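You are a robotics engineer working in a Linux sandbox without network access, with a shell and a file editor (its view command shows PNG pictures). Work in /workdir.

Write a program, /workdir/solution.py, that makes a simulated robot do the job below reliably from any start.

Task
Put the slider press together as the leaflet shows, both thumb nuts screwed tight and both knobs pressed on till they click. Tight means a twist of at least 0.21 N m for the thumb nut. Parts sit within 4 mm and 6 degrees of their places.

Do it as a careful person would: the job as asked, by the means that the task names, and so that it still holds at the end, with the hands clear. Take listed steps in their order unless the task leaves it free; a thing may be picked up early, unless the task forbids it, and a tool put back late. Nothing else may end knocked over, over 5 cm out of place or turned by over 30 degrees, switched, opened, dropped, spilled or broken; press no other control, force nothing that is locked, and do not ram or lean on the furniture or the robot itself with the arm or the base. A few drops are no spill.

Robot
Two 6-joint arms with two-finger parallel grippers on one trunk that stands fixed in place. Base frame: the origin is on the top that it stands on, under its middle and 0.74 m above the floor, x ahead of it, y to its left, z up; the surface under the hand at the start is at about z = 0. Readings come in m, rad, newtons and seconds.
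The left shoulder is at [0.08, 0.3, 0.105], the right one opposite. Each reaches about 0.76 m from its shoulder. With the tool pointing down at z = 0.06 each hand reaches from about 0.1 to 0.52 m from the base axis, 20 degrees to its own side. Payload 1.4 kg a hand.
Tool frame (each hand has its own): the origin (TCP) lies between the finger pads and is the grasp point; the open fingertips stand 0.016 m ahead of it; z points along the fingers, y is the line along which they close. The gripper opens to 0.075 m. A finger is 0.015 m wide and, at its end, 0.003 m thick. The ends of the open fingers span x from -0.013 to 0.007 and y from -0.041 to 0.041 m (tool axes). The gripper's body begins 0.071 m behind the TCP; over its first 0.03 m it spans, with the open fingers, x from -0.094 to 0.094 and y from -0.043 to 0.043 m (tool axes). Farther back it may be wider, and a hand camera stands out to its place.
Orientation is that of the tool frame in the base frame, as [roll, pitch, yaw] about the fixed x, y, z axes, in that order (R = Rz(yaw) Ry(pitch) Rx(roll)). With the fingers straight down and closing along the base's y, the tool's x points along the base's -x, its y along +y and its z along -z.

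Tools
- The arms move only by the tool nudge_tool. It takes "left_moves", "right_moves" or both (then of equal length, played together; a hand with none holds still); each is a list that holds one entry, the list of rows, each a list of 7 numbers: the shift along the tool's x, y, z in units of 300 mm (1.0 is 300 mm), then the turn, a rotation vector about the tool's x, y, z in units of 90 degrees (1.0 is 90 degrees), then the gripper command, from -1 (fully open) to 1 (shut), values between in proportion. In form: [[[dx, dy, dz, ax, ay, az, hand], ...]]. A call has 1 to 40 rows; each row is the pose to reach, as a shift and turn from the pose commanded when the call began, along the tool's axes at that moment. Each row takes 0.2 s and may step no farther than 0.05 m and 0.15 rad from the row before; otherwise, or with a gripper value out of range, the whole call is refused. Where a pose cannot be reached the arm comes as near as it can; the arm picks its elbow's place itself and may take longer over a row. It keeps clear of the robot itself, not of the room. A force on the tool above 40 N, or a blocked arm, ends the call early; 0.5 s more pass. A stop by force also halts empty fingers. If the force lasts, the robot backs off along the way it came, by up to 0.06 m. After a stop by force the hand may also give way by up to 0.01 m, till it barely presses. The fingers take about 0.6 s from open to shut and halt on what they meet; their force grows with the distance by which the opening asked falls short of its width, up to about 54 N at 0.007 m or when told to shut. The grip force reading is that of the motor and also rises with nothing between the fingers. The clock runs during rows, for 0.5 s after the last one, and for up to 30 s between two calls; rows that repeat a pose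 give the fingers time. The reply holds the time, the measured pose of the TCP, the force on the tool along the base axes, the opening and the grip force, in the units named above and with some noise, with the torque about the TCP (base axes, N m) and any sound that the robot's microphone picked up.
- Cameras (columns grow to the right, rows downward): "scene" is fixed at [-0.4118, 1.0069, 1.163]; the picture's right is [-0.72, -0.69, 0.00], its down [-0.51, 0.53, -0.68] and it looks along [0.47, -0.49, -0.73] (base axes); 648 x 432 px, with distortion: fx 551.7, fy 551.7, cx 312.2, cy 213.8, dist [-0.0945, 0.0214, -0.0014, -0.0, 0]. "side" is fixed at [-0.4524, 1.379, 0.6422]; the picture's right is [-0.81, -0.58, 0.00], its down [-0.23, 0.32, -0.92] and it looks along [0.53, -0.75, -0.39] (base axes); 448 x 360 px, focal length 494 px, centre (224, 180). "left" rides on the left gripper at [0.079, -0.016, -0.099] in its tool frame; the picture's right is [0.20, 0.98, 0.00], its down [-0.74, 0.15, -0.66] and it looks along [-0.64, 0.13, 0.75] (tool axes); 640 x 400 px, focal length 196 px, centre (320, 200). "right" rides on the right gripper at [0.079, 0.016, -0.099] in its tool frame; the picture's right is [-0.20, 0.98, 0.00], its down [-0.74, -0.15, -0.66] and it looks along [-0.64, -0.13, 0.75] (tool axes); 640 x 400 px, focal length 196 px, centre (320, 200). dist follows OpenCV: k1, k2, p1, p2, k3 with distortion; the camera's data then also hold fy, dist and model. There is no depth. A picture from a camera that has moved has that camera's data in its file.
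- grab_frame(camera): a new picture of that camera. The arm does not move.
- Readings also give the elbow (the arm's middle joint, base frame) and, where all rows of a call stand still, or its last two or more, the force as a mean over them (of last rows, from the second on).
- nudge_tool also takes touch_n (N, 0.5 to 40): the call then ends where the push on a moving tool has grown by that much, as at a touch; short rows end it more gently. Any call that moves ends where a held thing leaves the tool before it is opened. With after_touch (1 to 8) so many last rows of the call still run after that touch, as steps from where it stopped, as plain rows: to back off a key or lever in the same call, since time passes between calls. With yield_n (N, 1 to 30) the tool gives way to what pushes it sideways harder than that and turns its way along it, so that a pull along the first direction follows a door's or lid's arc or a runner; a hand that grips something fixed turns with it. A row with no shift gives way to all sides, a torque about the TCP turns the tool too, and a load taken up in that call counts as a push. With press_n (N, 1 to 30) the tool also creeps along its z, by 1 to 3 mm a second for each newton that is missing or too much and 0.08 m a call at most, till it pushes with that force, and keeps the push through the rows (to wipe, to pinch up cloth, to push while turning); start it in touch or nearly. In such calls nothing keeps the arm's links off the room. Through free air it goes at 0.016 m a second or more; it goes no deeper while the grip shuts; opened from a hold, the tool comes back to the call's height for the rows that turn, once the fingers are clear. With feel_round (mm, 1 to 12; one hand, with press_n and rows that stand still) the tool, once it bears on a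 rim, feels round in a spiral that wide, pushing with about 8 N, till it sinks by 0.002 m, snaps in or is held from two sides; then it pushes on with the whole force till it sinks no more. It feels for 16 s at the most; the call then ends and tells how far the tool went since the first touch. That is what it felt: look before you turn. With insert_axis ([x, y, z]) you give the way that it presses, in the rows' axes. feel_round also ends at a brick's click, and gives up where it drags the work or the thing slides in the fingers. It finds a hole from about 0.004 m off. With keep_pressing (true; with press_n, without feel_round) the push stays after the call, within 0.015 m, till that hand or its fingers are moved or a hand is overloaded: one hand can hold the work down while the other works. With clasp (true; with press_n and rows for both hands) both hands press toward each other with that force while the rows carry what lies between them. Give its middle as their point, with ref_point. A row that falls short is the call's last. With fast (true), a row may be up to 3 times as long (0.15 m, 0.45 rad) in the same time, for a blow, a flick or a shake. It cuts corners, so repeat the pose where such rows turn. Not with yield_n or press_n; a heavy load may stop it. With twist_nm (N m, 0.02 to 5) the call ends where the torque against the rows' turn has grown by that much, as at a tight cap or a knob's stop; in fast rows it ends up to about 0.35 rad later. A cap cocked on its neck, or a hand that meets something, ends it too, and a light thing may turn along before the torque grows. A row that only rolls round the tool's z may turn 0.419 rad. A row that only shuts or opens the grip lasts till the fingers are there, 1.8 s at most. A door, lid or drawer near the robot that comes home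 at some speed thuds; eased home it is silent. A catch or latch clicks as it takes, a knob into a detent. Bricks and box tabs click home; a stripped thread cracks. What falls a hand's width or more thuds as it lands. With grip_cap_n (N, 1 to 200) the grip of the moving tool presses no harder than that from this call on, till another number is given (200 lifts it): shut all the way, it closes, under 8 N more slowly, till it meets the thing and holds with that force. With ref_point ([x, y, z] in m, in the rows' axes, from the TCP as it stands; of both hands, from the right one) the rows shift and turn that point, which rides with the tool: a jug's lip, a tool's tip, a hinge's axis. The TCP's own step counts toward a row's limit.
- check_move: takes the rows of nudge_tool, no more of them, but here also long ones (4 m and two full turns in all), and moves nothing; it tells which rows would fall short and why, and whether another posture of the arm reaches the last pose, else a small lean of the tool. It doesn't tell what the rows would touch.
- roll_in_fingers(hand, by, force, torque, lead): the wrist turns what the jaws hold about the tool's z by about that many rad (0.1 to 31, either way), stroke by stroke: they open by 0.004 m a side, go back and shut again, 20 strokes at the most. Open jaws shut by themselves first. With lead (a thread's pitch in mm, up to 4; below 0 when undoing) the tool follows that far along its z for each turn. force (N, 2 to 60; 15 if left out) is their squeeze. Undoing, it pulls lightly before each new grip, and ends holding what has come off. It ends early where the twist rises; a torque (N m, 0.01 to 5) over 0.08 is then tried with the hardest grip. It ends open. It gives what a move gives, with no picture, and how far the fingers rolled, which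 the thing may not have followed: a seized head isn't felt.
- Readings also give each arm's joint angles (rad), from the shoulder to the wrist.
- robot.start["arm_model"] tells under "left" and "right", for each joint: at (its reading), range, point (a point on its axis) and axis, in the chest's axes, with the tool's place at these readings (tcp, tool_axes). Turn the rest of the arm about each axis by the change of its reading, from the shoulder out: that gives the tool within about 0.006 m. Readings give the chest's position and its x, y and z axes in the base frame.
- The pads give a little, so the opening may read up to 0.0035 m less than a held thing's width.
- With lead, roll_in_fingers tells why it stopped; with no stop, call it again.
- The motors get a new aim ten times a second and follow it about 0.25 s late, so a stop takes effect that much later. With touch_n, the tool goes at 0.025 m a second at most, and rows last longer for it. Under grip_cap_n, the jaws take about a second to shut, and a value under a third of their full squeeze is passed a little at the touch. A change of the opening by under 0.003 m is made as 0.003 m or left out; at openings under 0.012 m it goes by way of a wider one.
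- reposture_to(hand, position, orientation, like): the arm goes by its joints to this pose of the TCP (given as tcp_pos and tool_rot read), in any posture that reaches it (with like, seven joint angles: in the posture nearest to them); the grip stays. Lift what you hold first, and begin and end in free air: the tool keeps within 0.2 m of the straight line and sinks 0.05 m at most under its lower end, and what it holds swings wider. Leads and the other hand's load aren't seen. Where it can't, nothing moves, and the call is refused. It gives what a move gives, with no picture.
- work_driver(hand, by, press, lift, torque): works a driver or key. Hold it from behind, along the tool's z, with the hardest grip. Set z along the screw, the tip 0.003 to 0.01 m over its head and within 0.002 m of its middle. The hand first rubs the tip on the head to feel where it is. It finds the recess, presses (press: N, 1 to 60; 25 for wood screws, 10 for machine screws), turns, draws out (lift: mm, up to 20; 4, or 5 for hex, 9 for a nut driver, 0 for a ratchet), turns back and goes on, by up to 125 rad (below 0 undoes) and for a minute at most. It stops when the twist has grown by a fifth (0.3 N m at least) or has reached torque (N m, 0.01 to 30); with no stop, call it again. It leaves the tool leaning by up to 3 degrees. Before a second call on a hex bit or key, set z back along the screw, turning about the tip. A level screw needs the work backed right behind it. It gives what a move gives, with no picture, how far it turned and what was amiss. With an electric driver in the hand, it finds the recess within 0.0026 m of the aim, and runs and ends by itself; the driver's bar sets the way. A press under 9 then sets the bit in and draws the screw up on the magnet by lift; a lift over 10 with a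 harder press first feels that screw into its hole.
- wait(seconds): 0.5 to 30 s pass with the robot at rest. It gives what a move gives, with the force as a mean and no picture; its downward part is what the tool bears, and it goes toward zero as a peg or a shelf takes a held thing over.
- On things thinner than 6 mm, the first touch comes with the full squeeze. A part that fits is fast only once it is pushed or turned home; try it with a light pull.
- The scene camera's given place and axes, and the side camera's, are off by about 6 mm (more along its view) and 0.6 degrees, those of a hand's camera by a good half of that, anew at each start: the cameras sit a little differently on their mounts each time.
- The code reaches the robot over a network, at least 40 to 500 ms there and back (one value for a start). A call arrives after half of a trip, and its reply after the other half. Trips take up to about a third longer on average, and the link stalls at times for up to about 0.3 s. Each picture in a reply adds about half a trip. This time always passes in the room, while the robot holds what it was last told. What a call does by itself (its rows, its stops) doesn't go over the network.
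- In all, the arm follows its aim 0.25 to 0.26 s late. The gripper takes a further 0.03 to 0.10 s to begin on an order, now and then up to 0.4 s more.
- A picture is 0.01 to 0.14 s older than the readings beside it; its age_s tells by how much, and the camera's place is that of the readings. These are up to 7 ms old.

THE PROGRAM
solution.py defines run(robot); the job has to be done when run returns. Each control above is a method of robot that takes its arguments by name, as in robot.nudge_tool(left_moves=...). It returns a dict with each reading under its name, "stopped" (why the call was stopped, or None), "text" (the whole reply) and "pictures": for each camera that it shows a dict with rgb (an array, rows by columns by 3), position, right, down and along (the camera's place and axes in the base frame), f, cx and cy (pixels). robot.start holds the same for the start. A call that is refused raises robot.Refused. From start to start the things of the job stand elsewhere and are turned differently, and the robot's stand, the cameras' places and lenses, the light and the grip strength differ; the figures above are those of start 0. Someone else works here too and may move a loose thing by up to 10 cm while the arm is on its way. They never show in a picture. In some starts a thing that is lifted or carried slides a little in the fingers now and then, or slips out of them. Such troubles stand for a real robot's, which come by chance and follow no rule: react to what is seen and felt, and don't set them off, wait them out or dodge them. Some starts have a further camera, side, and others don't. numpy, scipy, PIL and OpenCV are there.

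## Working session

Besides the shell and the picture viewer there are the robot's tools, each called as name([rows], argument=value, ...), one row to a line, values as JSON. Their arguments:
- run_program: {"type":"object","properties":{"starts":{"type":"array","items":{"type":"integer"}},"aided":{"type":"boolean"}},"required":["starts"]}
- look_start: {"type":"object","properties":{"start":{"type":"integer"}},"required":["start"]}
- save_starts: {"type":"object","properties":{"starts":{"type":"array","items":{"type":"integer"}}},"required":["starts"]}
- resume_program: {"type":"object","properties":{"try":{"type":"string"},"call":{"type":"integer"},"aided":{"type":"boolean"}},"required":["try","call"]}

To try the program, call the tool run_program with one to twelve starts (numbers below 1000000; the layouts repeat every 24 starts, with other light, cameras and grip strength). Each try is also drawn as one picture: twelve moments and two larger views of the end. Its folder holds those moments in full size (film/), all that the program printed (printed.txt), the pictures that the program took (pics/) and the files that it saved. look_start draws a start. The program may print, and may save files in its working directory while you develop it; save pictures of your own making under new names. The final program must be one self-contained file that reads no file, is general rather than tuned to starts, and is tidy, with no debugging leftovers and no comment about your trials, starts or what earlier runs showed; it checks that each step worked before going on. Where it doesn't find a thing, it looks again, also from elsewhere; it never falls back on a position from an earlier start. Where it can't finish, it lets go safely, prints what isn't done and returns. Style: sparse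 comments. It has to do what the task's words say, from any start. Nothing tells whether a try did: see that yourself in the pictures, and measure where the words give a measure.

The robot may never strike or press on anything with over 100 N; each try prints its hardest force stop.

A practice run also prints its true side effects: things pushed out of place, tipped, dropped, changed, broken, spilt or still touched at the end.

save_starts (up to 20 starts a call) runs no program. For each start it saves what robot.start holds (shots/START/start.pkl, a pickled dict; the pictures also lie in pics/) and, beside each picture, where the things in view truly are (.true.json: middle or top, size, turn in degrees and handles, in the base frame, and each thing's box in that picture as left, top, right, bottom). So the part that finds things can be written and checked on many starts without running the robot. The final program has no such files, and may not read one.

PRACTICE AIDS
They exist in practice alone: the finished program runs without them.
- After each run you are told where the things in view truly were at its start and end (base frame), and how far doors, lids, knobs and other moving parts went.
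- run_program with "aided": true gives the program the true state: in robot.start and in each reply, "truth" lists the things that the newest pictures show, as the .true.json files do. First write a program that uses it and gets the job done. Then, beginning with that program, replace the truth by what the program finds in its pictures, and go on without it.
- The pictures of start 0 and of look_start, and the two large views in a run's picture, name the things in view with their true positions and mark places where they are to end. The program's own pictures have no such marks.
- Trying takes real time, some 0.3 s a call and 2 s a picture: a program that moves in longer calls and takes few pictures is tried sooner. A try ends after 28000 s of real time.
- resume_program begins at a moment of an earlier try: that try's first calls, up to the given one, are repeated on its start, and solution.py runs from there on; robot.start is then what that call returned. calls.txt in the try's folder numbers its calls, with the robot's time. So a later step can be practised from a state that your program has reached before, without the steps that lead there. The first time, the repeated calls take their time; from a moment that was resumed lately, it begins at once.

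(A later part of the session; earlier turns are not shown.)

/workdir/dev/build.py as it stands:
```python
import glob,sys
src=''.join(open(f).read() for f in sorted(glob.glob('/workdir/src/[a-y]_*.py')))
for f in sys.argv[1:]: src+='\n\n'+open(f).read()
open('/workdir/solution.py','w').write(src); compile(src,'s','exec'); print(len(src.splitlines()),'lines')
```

run_program(starts=[1,53,59,60], aided=true)

```text
start 1: the program ran to its end; ended at 1744 s after 910 calls; force stops 0; side effects: none; picture: runs/023_start1/film.png
truly, at the start (base frame, m): press bridge middle [0.366, 0.378, 0.014], turned -84.0 degrees; forming disc middle [0.452, 0.172, 0.006], turned -125.0 degrees; forming ring middle [0.176, 0.289, 0.029], turned 123.0 degrees; plunger middle [0.256, -0.227, 0.061], turned -78.0 degrees; guide bush middle [0.156, 0.485, 0.019], turned -61.0 degrees; forming disc middle [0.161, 0.413, 0.014], turned -78.0 degrees; forming ring middle [0.451, 0.387, 0.026], turned 12.0 degrees; plunger middle [0.517, -0.185, 0.057], turned -42.0 degrees; guide bush middle [0.342, 0.624, 0.011], turned -125.0 degrees; thumb nut middle [0.049, -0.136, 0.008], turned -83.0 degrees; press knob middle [0.355, -0.098, 0.025], turned 99.0 degrees; thumb nut middle [0.419, -0.077, 0.016], turned 116.0 degrees; press knob middle [0.255, -0.084, 0.025], turned -19.0 degrees; blue board middle [0.351, -0.207, 0.004], turned -91.0 degrees; blue board middle [0.291, 0.404, 0.004], turned -88.0 degrees; press base middle [0.308, 0.1, 0.065], turned -90.0 degrees
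truly, at the end (base frame, m): press bridge middle [0.308, 0.099, 0.109], turned 90.0 degrees; forming disc middle [0.308, 0.058, 0.031], turned -37.0 degrees; forming ring middle [0.308, 0.058, 0.04], turned 111.0 degrees; plunger middle [0.308, 0.058, 0.09], turned 43.0 degrees; guide bush middle [0.307, 0.142, 0.115], turned -166.0 degrees; forming ring middle [0.307, 0.142, 0.04], turned -35.0 degrees; plunger middle [0.307, 0.142, 0.09], turned 19.0 degrees; guide bush middle [0.308, 0.058, 0.114], turned 149.0 degrees; thumb nut middle [0.308, -0.007, 0.122], turned -109.0 degrees; press knob middle [0.307, 0.142, 0.146], turned 114.0 degrees; thumb nut middle [0.308, 0.207, 0.122], turned 157.0 degrees; press knob middle [0.308, 0.058, 0.146], turned 6.0 degrees; blue board middle [0.291, 0.404, 0.004], turned -88.0 degrees
[236] right plunger: the plunger does not go down
[910] The press is together.
calls 910 t 1744 cpu 126

start 53: the program ran to its end; ended at 3745 s after 1983 calls; force stops 0; side effects: none; picture: runs/023_start53/film.png
truly, at the start (base frame, m): press bridge middle [0.572, 0.346, 0.012], turned -25.0 degrees; forming disc middle [0.17, 0.356, 0.006], turned -95.0 degrees; forming ring middle [0.243, 0.492, 0.026], turned -3.0 degrees; plunger middle [0.184, -0.192, 0.061], turned 57.0 degrees; guide bush middle [0.353, 0.306, 0.019], turned 94.0 degrees; forming disc middle [0.391, 0.472, 0.014], turned -3.0 degrees; forming ring middle [0.279, 0.298, 0.029], turned 152.0 degrees; plunger middle [0.366, -0.211, 0.061], turned 3.0 degrees; guide bush middle [0.203, 0.136, 0.011], turned 38.0 degrees; thumb nut middle [0.515, -0.046, 0.008], turned 105.0 degrees; press knob middle [0.34, -0.399, 0.025], turned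 -94.0 degrees; thumb nut middle [0.224, -0.382, 0.016], turned 110.0 degrees; press knob middle [0.448, -0.366, 0.025], turned -56.0 degrees; blue board middle [0.312, -0.284, 0.004], turned -70.0 degrees; blue board middle [0.388, 0.365, 0.004], turned -90.0 degrees; press base middle [0.358, 0.05, 0.065], turned -90.0 degrees
truly, at the end (base frame, m): press bridge middle [0.359, 0.05, 0.109], turned -90.0 degrees; forming disc middle [0.358, 0.092, 0.031], turned 172.0 degrees; forming ring middle [0.358, 0.092, 0.04], turned -7.0 degrees; plunger middle [0.358, 0.093, 0.09], turned 98.0 degrees; guide bush middle [0.358, 0.007, 0.114], turned 45.0 degrees; forming disc middle [0.358, 0.008, 0.031], turned -4.0 degrees; forming ring middle [0.358, 0.008, 0.04], turned -166.0 degrees; plunger middle [0.358, 0.007, 0.09], turned 42.0 degrees; guide bush middle [0.184, -0.06, 0.011], turned 0.0 degrees; thumb nut middle [0.358, 0.157, 0.122], turned 108.0 degrees; press knob middle [0.34, -0.399, 0.025], turned -94.0 degrees; thumb nut middle [0.358, -0.057, 0.122], turned -166.0 degrees; press knob middle [0.448, -0.366, 0.025], turned -56.0 degrees; blue board middle [0.388, 0.365, 0.004], turned -90.0 degrees; blue board middle [0.312, -0.284, 0.004], turned -70.0 degrees
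[236] left ring: no ring has been found
[298] left ring: no ring has been found
[372] left ring: no ring has been found
[443] left ring: no ring has been found
[1070] right bush: a bush was missed by the fingers
[1175] right bush: the bush does not go down
[1280] right bush: the bush does not go down
[1393] right bush: the bush does not go down
[1500] right bush: the bush does not go down
[1617] right bush: the bush does not go down
[1727] right bush: the bush does not go down
[1866] right bush: the bush does not go down
[1973] right bush: the bush does not go down
[1973] Stopped: the right bush could not be fitted.
[1983] Not done: right bush, left bush, right knob, left knob.
calls 1983 t 3745 cpu 499

start 59: the program ran to its end; ended at 3095 s after 1613 calls; force stops 0; side effects: none; picture: runs/023_start59/film.png
truly, at the start (base frame, m): press bridge middle [0.575, 0.282, 0.012], turned 23.0 degrees; forming disc middle [0.394, 0.246, 0.014], turned 107.0 degrees; forming ring middle [0.503, 0.016, 0.021], turned -121.0 degrees; plunger middle [0.453, -0.244, 0.057], turned 130.0 degrees; guide bush middle [0.286, 0.189, 0.019], turned 135.0 degrees; forming disc middle [0.118, 0.167, 0.006], turned -40.0 degrees; forming ring middle [0.197, 0.037, 0.021], turned -1.0 degrees; plunger middle [0.22, -0.443, 0.061], turned -111.0 degrees; guide bush middle [0.375, 0.417, 0.019], turned -56.0 degrees; thumb nut middle [0.453, -0.45, 0.016], turned 20.0 degrees; press knob middle [0.375, -0.385, 0.025], turned -145.0 degrees; thumb nut middle [0.378, -0.486, 0.016], turned 110.0 degrees; press knob middle [0.558, -0.494, 0.017], turned 91.0 degrees; blue board middle [0.394, 0.286, 0.004], turned -92.0 degrees; blue board middle [0.35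, -0.393, 0.004], turned -95.0 degrees; press base middle [0.358, -0.05, 0.065], turned -90.0 degrees
truly, at the end (base frame, m): press bridge middle [0.358, -0.05, 0.109], turned -90.0 degrees; forming disc middle [0.358, -0.008, 0.031], turned -26.0 degrees; forming ring middle [0.358, -0.092, 0.04], turned -145.0 degrees; plunger middle [0.358, -0.092, 0.09], turned 94.0 degrees; guide bush middle [0.173, 0.064, 0.011], turned 107.0 degrees; forming disc middle [0.358, -0.092, 0.031], turned 29.0 degrees; forming ring middle [0.358, -0.008, 0.04], turned -71.0 degrees; plunger middle [0.357, -0.007, 0.09], turned -26.0 degrees; guide bush middle [0.357, -0.007, 0.114], turned -109.0 degrees; thumb nut middle [0.358, 0.057, 0.122], turned 75.0 degrees; press knob middle [0.375, -0.385, 0.025], turned -145.0 degrees; thumb nut middle [0.358, -0.157, 0.122], turned 153.0 degrees; press knob middle [0.558, -0.494, 0.017], turned 91.0 degrees; blue board middle [0.35, -0.393, 0.004], turned -95.0 degrees
[697] left bush: a bush does not sit on its seat
[810] left bush: the bush does not go down
[924] left bush: the bush does not go down
[1034] left bush: the bush does not go down
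[1145] left bush: the bush does not go down
[1260] left bush: the bush does not go down
[1372] left bush: the bush does not go down
[1482] left bush: the bush does not go down
[1603] left bush: the bush does not go down
[1603] Stopped: the left bush could not be fitted.
[1613] Not done: left bush, right bush, left knob, right knob.
calls 1613 t 3095 cpu 227

start 60: the program ran to its end; ended at 1738 s after 877 calls; force stops 0; side effects: none; picture: runs/023_start60/film.png
truly, at the start (base frame, m): press bridge middle [0.445, 0.519, 0.013], turned -115.0 degrees; forming disc middle [0.278, 0.373, 0.014], turned 132.0 degrees; forming ring middle [0.438, 0.233, 0.029], turned -120.0 degrees; plunger middle [0.26, -0.171, 0.061], turned -68.0 degrees; guide bush middle [0.187, 0.184, 0.011], turned 30.0 degrees; forming disc middle [0.497, 0.086, 0.006], turned 136.0 degrees; forming ring middle [0.183, 0.101, 0.021], turned -51.0 degrees; plunger middle [0.388, -0.199, 0.061], turned 37.0 degrees; guide bush middle [0.669, 0.367, 0.011], turned 131.0 degrees; thumb nut middle [0.303, -0.257, 0.016], turned -125.0 degrees; press knob middle [0.136, -0.166, 0.017], turned 120.0 degrees; thumb nut middle [0.611, -0.311, 0.008], turned -163.0 degrees; press knob middle [0.516, -0.242, 0.025], turned -127.0 degrees; blue board middle [0.398, -0.252, 0.004], turned -88.0 degrees; blue board middle [0.388, 0.365, 0.004], turned -90.0 degrees; press base middle [0.358, 0.05, 0.065], turned -90.0 degrees
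truly, at the end (base frame, m): press bridge middle [0.358, 0.049, 0.109], turned 90.0 degrees; forming disc middle [0.358, 0.007, 0.031], turned 150.0 degrees; forming ring middle [0.358, 0.091, 0.04], turned -112.0 degrees; plunger middle [0.357, 0.007, 0.09], turned -49.0 degrees; guide bush middle [0.358, 0.007, 0.114], turned 8.0 degrees; forming disc middle [0.358, 0.092, 0.031], turned -178.0 degrees; forming ring middle [0.358, 0.008, 0.04], turned -74.0 degrees; plunger middle [0.357, 0.091, 0.09], turned 65.0 degrees; guide bush middle [0.358, 0.091, 0.114], turned 91.0 degrees; thumb nut middle [0.358, -0.057, 0.122], turned -110.0 degrees; press knob middle [0.357, 0.007, 0.146], turned -174.0 degrees; thumb nut middle [0.358, 0.157, 0.122], turned -126.0 degrees; press knob middle [0.357, 0.091, 0.146], turned -80.0 degrees; blue board middle [0.388, 0.365, 0.004], turned -90.0 degrees
[877] The press is together.
calls 877 t 1738 cpu 60
```

```bash
cd /workdir; cat runs/023_start60/log.txt | cut -c1-170 | head -230
```

```text
   2     2 survey
  66    78  part bridge@[453.7 512.2  12.1]t3 1.21 true-est [0.1 0.4 0.9] t3
  66    78  part disc@[284.3 369.   13.6]t0 1.25 true-est [0.1 0.3 0.4] t0
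  66    78  part bush@[190.  181.5  13.6]t0 1.14 true-est [0.3 0.3 0.3] t0
  66    78  part plunger@[ 257.4 -174.9   19. ]t0 1.13 true-est [-0.1  0.5 -0.9] t0
  66    78  part disc@[498.5  79.    5.4]t0 1.12 true-est [ 0.3 -0.2  0.6] t0
  66    78  part plunger@[ 385.3 -204.3   18.8]t0 1.08 true-est [-0.1 -0.3 -0.7] t0
  66    78  part thumb nut@[ 299.3 -260.6   17.2]t0 1.07 true-est [-0.  -0.4  0.6] t0
  66    78  part knob@[ 133.4 -167.2   20.2]t0 1.00 true-est [ 0.4 -0.2  0.7] t0
  66    78  part knob@[ 512.1 -249.6   28. ]t0 0.97 true-est [0.4 0.1 1. ] t0
  66    78  part ring@[442.1 226.5  27.9]t0 0.95 true-est [0.1 0.2 1.1] t0
  66    78  part ring@[185.5  98.8  21.1]t0 0.93 true-est [-0.5  0.1 -0.1] t0
  66    78  part thumb nut@[ 604.7 -319.3    9.2]t0 0.90 true-est [ 1.7 -0.7  0.6] t0
  66    78  part bush@[673.2 357.5  13.5]t0 0.84 true-est [ 2.1 -0.4  0.4] t0
  66    78  missing []
  66    78 (survey cpu 35)
  66    78 === advance right disc
  66    78 move left disc@[284.3 369.   13.6]t0 cost 0.4 steep 0 at [0.  0.  8.5] open 0.067 cpu 1
  66    78 close_on left disc@[284.3 369.   13.6]t0 cost 0.4 steep 0 at [0.  0.  8.5] open 0.067
  69   113  still disc True [0.9] [-1.6 -1.1 -0.   0.  -0.   0. ] true-est [1.7 1.4 0.5] t0
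  71   115  still disc True [0.92] [ 0.5 -0.3 -0.1  0.  -0.   0. ] true-est [1.2 1.7 0.5] t0
  72   118  settle [ 0.  -0.4 -0.6 -0.2  0.   0.1]
  74   123  settle [-0.3 -0.7 -0.1 -0.1 -0.   0. ]
  75   124  grip 0 -> 50.5 49.9
  77   126 held [0.92] 0.92 1 [ 0.   0.   0.2 -0.  -0.1 -0. ] w 50.5
  77   126 insert left right disc
  79   130  held [0.9] 0.9 1 [-0.1  0.1  0.5 -0.   0.1 -0. ] w 50.5
  79   130  press [0.9] [ 0.9 -0.2  1.   0.3  0.1  0.1]
  79   130  SIGHT [-12.1 -26.1 148.3] tilt [-8.4  8. ] true-est [-0.  -1.8  1.8] t11 F [6.2, -4.4, 4.6]
  81   132  held [0.91] 0.91 1 [ 0.1 -0.  -0.5 -0.  -0.2  0. ] w 50.5
  81   132  press [0.93] [-0.7 -1.2 -0.1  0.2  0.3 -0. ]
  81   132  SIGHT [ -2.1 -39.4  41.4] tilt [-0.2  0.4] true-est [ 0.1 -0.6  0.6] t1 F [-2.0, 2.7, -0.2]
  84   140  settle [ 0.3 -0.2  0.2 -0.   0.1  0. ]
  85   140  held [0.89] 0.89 1 [ 0.1 -0.  -0.1 -0.   0.  -0. ] w 50.5
  85   140  press [0.82] [-0.1 -0.6  0.3  0.2  0.2  0.1]
  85   140  SIGHT [ -0.3 -42.8  32.8] tilt [0.2 0. ] true-est [ 0.3 -1.3  1.2] t1 F [-1.8, 0.4, 0.9]
  88   148  settle [ 0.2  0.1 -0.1 -0.   0.1 -0. ]
  89   148  held [0.89] 0.89 1 [-0.1  0.   0.  -0.  -0.1 -0. ] w 50.5
  89   148  press [0.81] [-0.1 -0.7  0.5  0.2  0.2  0.1]
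  89   148  SIGHT [  0.2 -41.8  32.6] tilt [ 0.  -0.1] true-est [-0.2 -1.2  1.4] t1 F [-1.1, 1.1, -0.7]
  91   151  held [0.88] 0.88 1 [ 0.8 -0.1 -0.8 -0.   0.7 -0. ] w 50.5
  91   151  press [0.94] [-1.  -0.9  0.3  0.1  0.2  0. ]
  91   151  SIGHT [ -0.4 -42.2  25. ] tilt [0.8 0.2] true-est [ 0.4  0.2 -0. ] t1 F [1.1, -1.1, 0.6]
  92   152  leave left disc@[358.1   2.9  31. ]t0 right disc
  93   154   grip 60 -> 59.5 0.1
  95   156   press [0.86] [-0.6 -0.5  0.8  0.2  0.3  0. ]
  95   156   LOCATE [0.86, 0.95] [ -0.5 -41.7  25.1] tilt [0.1 0.1] true-est [ 0.4 -0.3 -0.1] t0
  95   156 === advance right disc
  95   156 === advance left disc
  95   156 move left disc@[498.5  79.    5.4]t0 cost 0.8 steep 8 at [0.  0.  8.5] open 0.067 cpu 0
  95   156 close_on left disc@[498.5  79.    5.4]t0 cost 0.8 steep 8 at [0.  0.  8.5] open 0.067
  98   163  still disc True [0.8] [ 1.9  0.5  0.1 -0.  -0.  -0. ] true-est [-1.6 -0.7  0.5] t0
 100   165  still disc True [0.79] [ 0.2  0.5  0.2 -0.1  0.   0. ] true-est [-1.8 -1.2  0.4] t0
 102   171  settle [-0.3 -0.2 -0.4  0.1  0.1 -0. ]
 105   179  settle [ 0.2 -0.2  0.1 -0.  -0.2 -0. ]
 106   180  grip 0 -> 50.3 50.4
 108   182 held [0.91] 0.91 1 [-2.  -0.   0.6  0.  -0.4  0. ] w 50.3
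 108   182 insert left left disc
 110   185  held [0.83] 0.83 1 [-0.2 -0.1  0.2  0.  -0.6  0. ] w 50.3
 110   185  press [0.91] [-0.5  0.7  0.4 -0.2  0.1 -0.2]
 110   185  SIGHT [-13.4  33.2 145.4] tilt [-9.1  6.8] true-est [-0.7  1.1  0.7] t11 F [4.6, -2.9, 1.5]
 112   186  held [0.92] 0.92 1 [ 0.2  0.1 -0.5 -0.   0.  -0.1] w 50.3
 112   186  press [0.84] [-0.2  2.3 -0.6  0.6  0.4  0.3]
 112   186  SIGHT [ 0.4 40.3 44.6] tilt [-0.9  0.2] true-est [-0.3 -0.4  0.4] t1 F [-3.0, 2.7, -0.5]
 116   198  settle [-0.4  0.1 -0.   0.   0.1  0. ]
 117   198  held [0.8] 0.8 1 [ 0.1  0.  -0.  -0.   0.2 -0. ] w 50.3
 117   198  press [0.84] [-1.3  1.5 -0.2  0.7  0.3 -0. ]
 117   198  SIGHT [ 0.4 43.  32.5] tilt [ 0.1 -0. ] true-est [-0.4 -1.   0.5] t1 F [-1.0, 1.7, -1.9]
 122   211  settle [ 0.   0.  -0.5  0.1  0.1  0. ]
 123   211  held [0.88] 0.88 1 [-0.1  0.   0.1 -0.  -0.1 -0. ] w 50.3
 123   211  press [0.9] [-1.   1.7 -0.4  0.6  0.4  0. ]
 123   211  SIGHT [-0.2 41.7 32.7] tilt [ 0.  -0.1] true-est [ 0.2 -0.7  0.3] t1 F [-0.7, 0.1, -0.9]
 125   215  held [0.89] 0.89 1 [ 0.7 -0.1 -0.6  0.   0.8  0.1] w 50.3
 125   215  press [0.8] [-1.4  1.   0.   0.1  0.4 -0. ]
 125   215  SIGHT [-0.2 41.9 25.8] tilt [-0.2 -1.1] true-est [ 0.2  0.2 -0.8] t1 F [0.5, -1.3, 0.4]
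 126   216  leave left disc@[359.7  87.   31. ]t0 left disc
 127   217   grip 59 -> 59.2 0.1
 129   219   press [0.95] [-1.5  1.6  0.2  0.4  0.4  0. ]
 129   219   LOCATE [0.95, 0.9] [-0.5 42.4 25.8] tilt [-0.  -0.3] true-est [ 0.5 -0.4 -0.8] t0
 129   219 === advance left disc
 129   219 === advance right ring
 129   219 move right ring@[185.5  98.8  21.1]t0 cost 0.1 steep 8 at [ 0.  0. 26.] open 0.075 cpu 1
 129   219 close_on right ring@[185.5  98.8  21.1]t0 cost 0.1 steep 8 at [ 0.  0. 26.] open 0.075
 135   235  still ring True [0.55] [ 0.2 -1.  -0.2  0.1  0.  -0. ] true-est [-0.6  1.1  0.1] t0
 137   237  still ring True [0.56] [ 0.4  0.2 -0.1 -0.1  0.  -0. ] true-est [-1.   0.9  0.2] t0
 138   240  settle [-0.1  0.2 -0.1  0.2  0.1  0.1]
 140   245  settle [ 0.2 -0.   0.2  0.1  0.   0.1]
 141   246  grip 0 -> 58.3 50.2
 143   248 held [0.52] 0.59 28 [ 0.5 -0.  -0.7  0.   0.6 -0.1] w 58.3
 143   248 insert right right ring
 145   250  held [0.55] 0.75 28 [-0.7  0.   4.3  0.  -1.7 -0. ] w 58.3
 145   250  press [0.55] [ 1.  -0.3 -0.5  0.4  0.1  0.3]
 145   250  SIGHT [-20.4 -62.9 141.3] tilt [-8.2 -8.1] true-est [ 0.4 -1.1 -1.9] t12 F [3.7, 4.6, 0.8]
 147   252  held [0.74] 0.74 1 [-0.  -0.1  0.7 -0.   0.4  0. ] w 58.3
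 147   252  press [0.8] [-1.9 -0.6 -0.7  0.1  0.3  0.3]
 147   252  SIGHT [ -0.2 -41.1  45.3] tilt [0.5 0.7] true-est [-0.  -1.1  0.7] t0 F [-8.2, -8.9, -5.7]
 152   266  settle [-1.3 -0.1 -1.5 -0.1  0.1  0.2]
 153   266  held [0.61] 0.61 1 [-0.  -0.   0.2 -0.  -0.8  0. ] w 58.3
 153   266  press [0.83] [-1.1 -0.9 -0.7  0.2  0.3  0.2]
 153   266  SIGHT [ -2.6 -41.6  39.3] tilt [-0.4 -0.4] true-est [-0.3 -1.2  0.7] t1 F [-4.7, -5.2, -5.1]
 158   281  settle [-1.3  0.  -1.5 -0.   0.3 -0. ]
 159   281  held [0.65] 0.65 1 [ 0.1  0.  -0.2  0.  -0.1 -0. ] w 58.3
 159   281  press [0.78] [-1.5 -0.6 -0.2  0.2  0.3  0.2]
 159   281  SIGHT [ -1.5 -42.   39.1] tilt [ 0.3 -0. ] true-est [ 0.4 -1.   0.9] t0 F [1.7, 2.2, -0.6]
 164   294  settle [ 1.3  0.6  2.5  0.2 -0.2 -0.1]
 165   294  held [0.62] 0.62 1 [-0.5 -0.1  0.9 -0.  -0.1  0.1] w 58.3
 165   294  press [0.79] [-0.3 -1.6 -0.5  0.1  0.2  0.1]
 165   294  SIGHT [  0.3 -39.6  43. ] tilt [-0.2 -0.3] true-est [-0.3 -1.3  1. ] t0 F [-1.0, -1.0, -2.4]
 167   298  held [0.75] 0.75 1 [-0.  -0.   1.2 -0.1  0.4  0.1] w 58.3
 167   298  press [0.83] [-0.1 -1.6  0.1  0.2  0.3  0.1]
 167   298  SIGHT [  0.1 -41.5  28.1] tilt [0.2 0.2] true-est [-0.2 -1.6  2.9] t0 F [4.7, 4.9, -0.6]
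 169   302  held [0.77] 0.77 1 [ 0.8  0.1 -0.6 -0.   0.5  0. ] w 58.3
 169   302  press [0.77] [-1.3 -1.4 -0.7 -0.   0.3  0.1]
 169   302  SIGHT [  0.2 -41.3  18.5] tilt [ 0.2 -0. ] true-est [-0.3 -1.6  2.5] t1 F [-9.0, -9.5, -5.8]
 170   303  leave right ring@[358.7   3.7  40. ]t0 right ring
 171   304   grip 67 -> 67.3 0.0
 173   305   press [0.88] [-0.6 -2.  -2.3  0.1  0.4  0.1]
 173   305   LOCATE [0.88, 0.64] [  0.2 -41.2  19. ] tilt [-0.6 -0.4] true-est [-0.  -0.7  0. ] t0
 173   305 === advance right ring
 173   305 === advance left ring
 173   305 move left ring@[442.1 226.5  27.9]t0 cost 0.0 steep 0 at [ 0.  0. 26.] open 0.075 cpu 0
 173   305 close_on left ring@[442.1 226.5  27.9]t0 cost 0.0 steep 0 at [ 0.  0. 26.] open 0.075
 179   319  still ring True [0.69] [ 0.1  0.2 -0.3  0.1  0.  -0. ] true-est [0.  0.  1.4] t0
 181   320  still ring True [0.57] [-0.2  1.1 -0.4  0.  -0.   0. ] true-est [ 0.3 -1.   1.8] t0
 182   323  settle [-1.2  0.3 -0.7  0.   0.  -0. ]
 184   328  settle [-0.3  0.2 -0.4 -0.  -0.   0.1]
 185   329  grip 0 -> 59.0 50.3
 187   330 held [0.57] 0.73 28 [-1.2 -0.1 -0.9  0.1  0.8 -0. ] w 59.0
 187   330 insert left left ring
 189   334  held [0.73] 0.73 1 [-0.  -0.1  0.   0.1 -0.1 -0. ] w 59.0
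 189   334  press [0.59] [ 0.2  0.5  0.6 -0.2 -0.1 -0.1]
 189   334  SIGHT [-13.5  49.7 150.3] tilt [-8.5  6.2] true-est [-1.4  2.   1. ] t11 F [-2.3, 2.2, -6.0]
 191   335  held [0.73] 0.73 1 [-0.3  0.   0.8 -0.  -0.7 -0. ] w 59.0
 191   335  press [0.85] [ 0.4  1.7  0.6 -0.1 -0.1  0.1]
 191   335  SIGHT [-1.5 40.2 44.4] tilt [-0.4  0.4] true-est [-0.4  1.7  1.6] t1 F [-8.0, 4.9, -2.4]
 196   350  settle [-0.4  0.  -0.6  0.2  0.   0.1]
 197   350  held [0.66] 0.66 1 [ 0.   0.   1.   0.1  0.3 -0. ] w 59.0
 197   350  press [0.83] [-0.7  1.1  0.7 -0.1  0.  -0. ]
 197   350  SIGHT [ 0.1 43.2 39.3] tilt [ 0.2 -0.3] true-est [-1.1  1.   2.7] t0 F [1.2, 0.6, -1.8]
 202   364  settle [0.2 0.8 0.2 0.1 0.1 0.1]
 203   364  held [0.67] 0.67 1 [-0.1  0.1  0.4  0.1  0.1 -0. ] w 59.0
 203   364  press [0.84] [-0.5  1.3  0.5 -0.1  0.   0. ]
 203   364  SIGHT [-0.3 43.1 40.9] tilt [ 0.2 -0.1] true-est [-0.8  1.   3.1] t0 F [-0.8, 0.1, -2.7]
 205   367  held [0.71] 0.71 1 [-0.   0.   0.3  0.   0.1 -0. ] w 59.0
 205   367  press [0.78] [ 0.4  1.6  1.2 -0.1 -0.1  0. ]
 205   367  SIGHT [ 0.7 41.9 29.8] tilt [0.  0.1] true-est [-0.7  1.   3.2] t1 F [7.5, -6.9, -0.9]
 207   371  held [0.74] 0.74 1 [-0.3  0.   0.2  0.1 -0.3 -0. ] w 59.0
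 207   371  press [0.76] [-0.3  1.6  0.3  0.  -0.1 -0. ]
 207   371  SIGHT [ 1.  41.7 19.6] tilt [-0.5  0.7] true-est [-0.9  1.1  3.4] t1 F [1.5, -0.7, -0.8]
 208   372  leave left ring@[360.9  86.7  40. ]t0 left ring
 209   373   grip 68 -> 68.0 0.0
 211   375   press [0.89] [-0.8  0.6 -0.  -0.1  0.2 -0.1]
 211   375   LOCATE [0.89, 0.67] [ 0.2 41.1 19.4] tilt [-0.5  0.3] true-est [ 0.   0.8 -0.4] t0
 211   375 === advance left ring
 211   375 === advance right plunger
 211   375 move right plunger@[ 257.4 -174.9   19. ]t0 cost 0.3 steep 15 at [ 0.  0. 70.] open 0.028 cpu 1
 211   375 close_on right plunger@[ 257.4 -174.9   19. ]t0 cost 0.3 steep 15 at [ 0.  0. 70.] open 0.028
 215   387  still plunger True [0.75] [-0.  -0.2 -0.   0.  -0.3  0. ] true-est [ 0.2  0.7 -0.9] t0
 217   388  still plunger True [0.65] [ 0.3 -0.4  0.   0.1 -0.2  0. ] true-est [ 0.2  1.2 -0.9] t0
 219   395  settle [ 0.8  0.4  0.7  0.3 -0.3 -0.1]
 222   403  settle [-0.2  0.4 -0.  -0.   0.2  0. ]
 223   404  grip 0 -> 11.0 49.9
 225   406 held [0.77] 0.77 1 [ 0.7  0.4 -1.9 -0.1  0.5  0.3] w 11.0
 225   406 insert right right plunger
 227   409  held [0.59] 0.6 28 [-0.3  0.2 -0.9 -0.  -2.8  0.1] w 11.0
 227   409  press [0.57] [-0.7  0.7 -0.1  0.2  0.1  0.3]
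 227   409  SIGHT [-21.7 -68.2 172.9] tilt [-9.7 -9.9] true-est [ 1.7  0.4 -2.3] t12 F [-5.6, -5.1, -9.9]
 229   411  held [0.81] 0.81 1 [ 0.2 -0.2  0.7  0.1  1.7 -0.3] w 11.0
 229   411  press [0.81] [-0.6 -0.5 -0.6  0.1  0.   0.3]
 229   411  SIGHT [  0.7 -42.7  72.1] tilt [0.9 1.6] true-est [ 0.4 -0.8 -2.1] t2 F [-9.2, -9.4, -8.0]
 234   425  settle [-0.2  0.3  1.1  0.1 -0.   0.2]
 235   425  held [0.83] 0.83 1 [ 0.1 -0.2  0.   0.   0.4 -0.2] w 11.0
 235   425  press [0.81] [-0.1 -0.9 -0.7  0.2  0.1  0.2]
 235   425  SIGHT [ -0.3 -40.3  66.3] tilt [0.1 0.5] true-est [ 1.2 -1.1 -2.3] t1 F [-0.4, -0.5, -1.4]
 239   436  settle [-0.3 -0.   0.3  0.1 -0.1 -0.1]
 240   436  held [0.8] 0.8 1 [-0.   0.   0.1 -0.  -0.   0.1] w 11.0
 240   436  press [0.79] [-0.6 -0.8 -0.5  0.2  0.   0.2]
 240   436  SIGHT [  0.6 -41.1  64.9] tilt [-0.1 -0.1] true-est [ 0.4 -0.8 -1.9] t0 F [-1.0, -0.5, -0.7]
 242   440  held [0.8] 0.8 1 [-0.5 -0.1  0.6  0.  -1.  -0.1] w 11.0
 242   440  press [0.81] [-0.7 -0.3 -0.8  0.3  0.1  0.3]
 242   440  SIGHT [  0.2 -41.1  53.1] tilt [-0.7 -0.6] true-est [ 0.5 -0.4 -2.1] t0 F [-0.6, 0.0, -1.5]
 244   445  held [0.63] 0.63 1 [-0.1 -0.2  1.8  0.1  0.1 -0.2] w 11.0
 244   445  press [0.79] [-0.8 -0.5 -0.9  0.2  0.1  0.3]
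 244   445  SIGHT [  0.6 -40.6  37.3] tilt [-0.1 -0.2] true-est [ 0.5 -1.2 -0.3] t1 F [-2.1, -2.2, 0.0]
 245   446  leave right plunger@[359.1   4.4  47.1]t0 right plunger
 246   447   grip 20 -> 20.0 0.0
 248   449   press [0.85] [-1.2 -0.4 -0.7  0.2  0.2  0.3]
 248   449   LOCATE [0.85, 0.76] [ -0.2 -40.8  36.4] tilt [0.2 0.2] true-est [-0.9 -1.3  0.6] t0
 248   449 === advance right plunger
 248   449 === advance left plunger
 248   449 move right plunger@[ 385.3 -204.3   18.8]t0 cost 1.1 steep 22 at [ 0.  0. 70.] open 0.028 cpu 0
 248   449 close_on right plunger@[ 385.3 -204.3   18.8]t0 cost 1.1 steep 22 at [ 0.  0. 70.] open 0.028
 250   452  still plunger True [0.81] [-0.  -0.   0.   0.2 -0.1  0. ] true-est [-0.  -0.2 -0.7] t0
 252   453  still plunger True [0.77] [-1.3  1.1 -0.2  0.2 -0.3  0.1] true-est [ 1.6 -1.1 -0.6] t0
 253   456  settle [ 0.1  0.9  0.5  0.4 -0.   0.2]
 257   468  settle [ 0.1  0.5 -0.8 -0.   0.   0. ]
 258   469  grip 0 -> 11.0 50.2
 260   470 held [0.84] 0.84 1 [ 0.4 -0.  -1.3  0.   0.1 -0.1] w 11.0
 260   470 insert right left plunger
 262   474  held [0.77] 0.77 1 [-0.   0.1  0.2 -0.   0.2  0. ] w 11.0
 262   474  press [0.96] [-0.3  0.4 -0.3  0.3  0.1  0.4]
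 262   474  SIGHT [-31.7   6.5 163.1] tilt [-6.6 -8.3] true-est [-0.2 -1.8 -1.2] t11 F [-3.5, -5.7, -6.8]
 264   475  held [0.83] 0.83 1 [ 0.2  0.  -0.7  0.  -0.  -0. ] w 11.0
 264   475  press [0.77] [-0.1 -1.5  0.1  0.1  0.1 -0. ]
 264   475  SIGHT [-2.5 42.9 70.7] tilt [-0.2  0.4] true-est [-0.3 -0.2 -0.7] t0 F [-0.7, -1.4, -0.4]
 269   490  settle [ 0.  -0.  -0.5  0.1 -0.   0.3]
 270   490  held [0.83] 0.83 1 [-0.   0.   0.2  0.  -0.1 -0. ] w 11.0
 270   490  press [0.73] [-1.3 -0.9  0.3  0.2  0.  -0. ]
 270   490  SIGHT [ 1.5 41.  64. ] tilt [-0.  -0.1] true-est [-0.4 -0.9 -1. ] t0 F [4.1, 5.8, 2.7]
 275   504  settle [ 0.1 -0.2 -1.9 -0.3  0.2  0. ]
 276   504  held [0.83] 0.83 1 [-0.  0. -0.  0. -0.  0.] w 11.0
 276   504  press [0.75] [-0.6 -1.2  0.3  0.2  0.  -0.1]
 276   504  SIGHT [-0.7 40.8 63.2] tilt [0.2 0.3] true-est [-0.5 -1.  -1.2] t1 F [0.0, 0.5, -0.1]
 281   518  settle [-0.1  0.1 -0.8 -0.1  0.1  0. ]
 282   518  held [0.82] 0.82 1 [ 0.1 -0.  -0.1  0.   0.1 -0.1] w 11.0
 282   518  press [0.76] [-1.3 -1.   0.   0.1  0.   0.1]
 282   518  SIGHT [ 0.6 40.8 64.6] tilt [0.1 0.1] true-est [-0.7 -0.9 -0.6] t0 F [-2.4, -3.6, -1.9]
 284   521  held [0.78] 0.78 1 [-0.1 -0.   0.6  0.  -0.2 -0. ] w 11.0
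 284   521  press [0.73] [-0.7 -1.5  0.1  0.2  0.1  0.1]
 284   521  SIGHT [ 0.2 42.1 52.1] tilt [-0.1 -0.1] true-est [-0.  -1.  -1.1] t0 F [1.9, 1.4, -0.3]
 286   526  held [0.7] 0.7 1 [-0.5 -0.4  1.5  0.1  0.1 -0.3] w 11.0
 286   526  press [0.88] [-0.6 -1.  -0.6  0.1  0.1 -0. ]
 286   526  SIGHT [ 1.7 42.4 36.9] tilt [-0.4 -0.3] true-est [-0.3 -1.2  0.1] t0 F [0.1, 0.1, 0.8]
 287   528  leave right plunger@[361.6  87.5  47.1]t0 left plunger
 288   529   grip 20 -> 20.0 0.0
 290   530   press [0.82] [-1.  -1.2 -0.   0.   0.1  0. ]
 290   530   LOCATE [0.82, 0.78] [ 1.4 42.3 35.8] tilt [-0.2  0.1] true-est [-1.2 -1.4  1.2] t0
 290   530 === advance left plunger
 290   530 === advance bridge
 290   530 move left bridge@[453.7 512.2  12.1]t3 cost 0.8 steep 12 at [0.  0.  8.5] open 0.052 cpu 0
```

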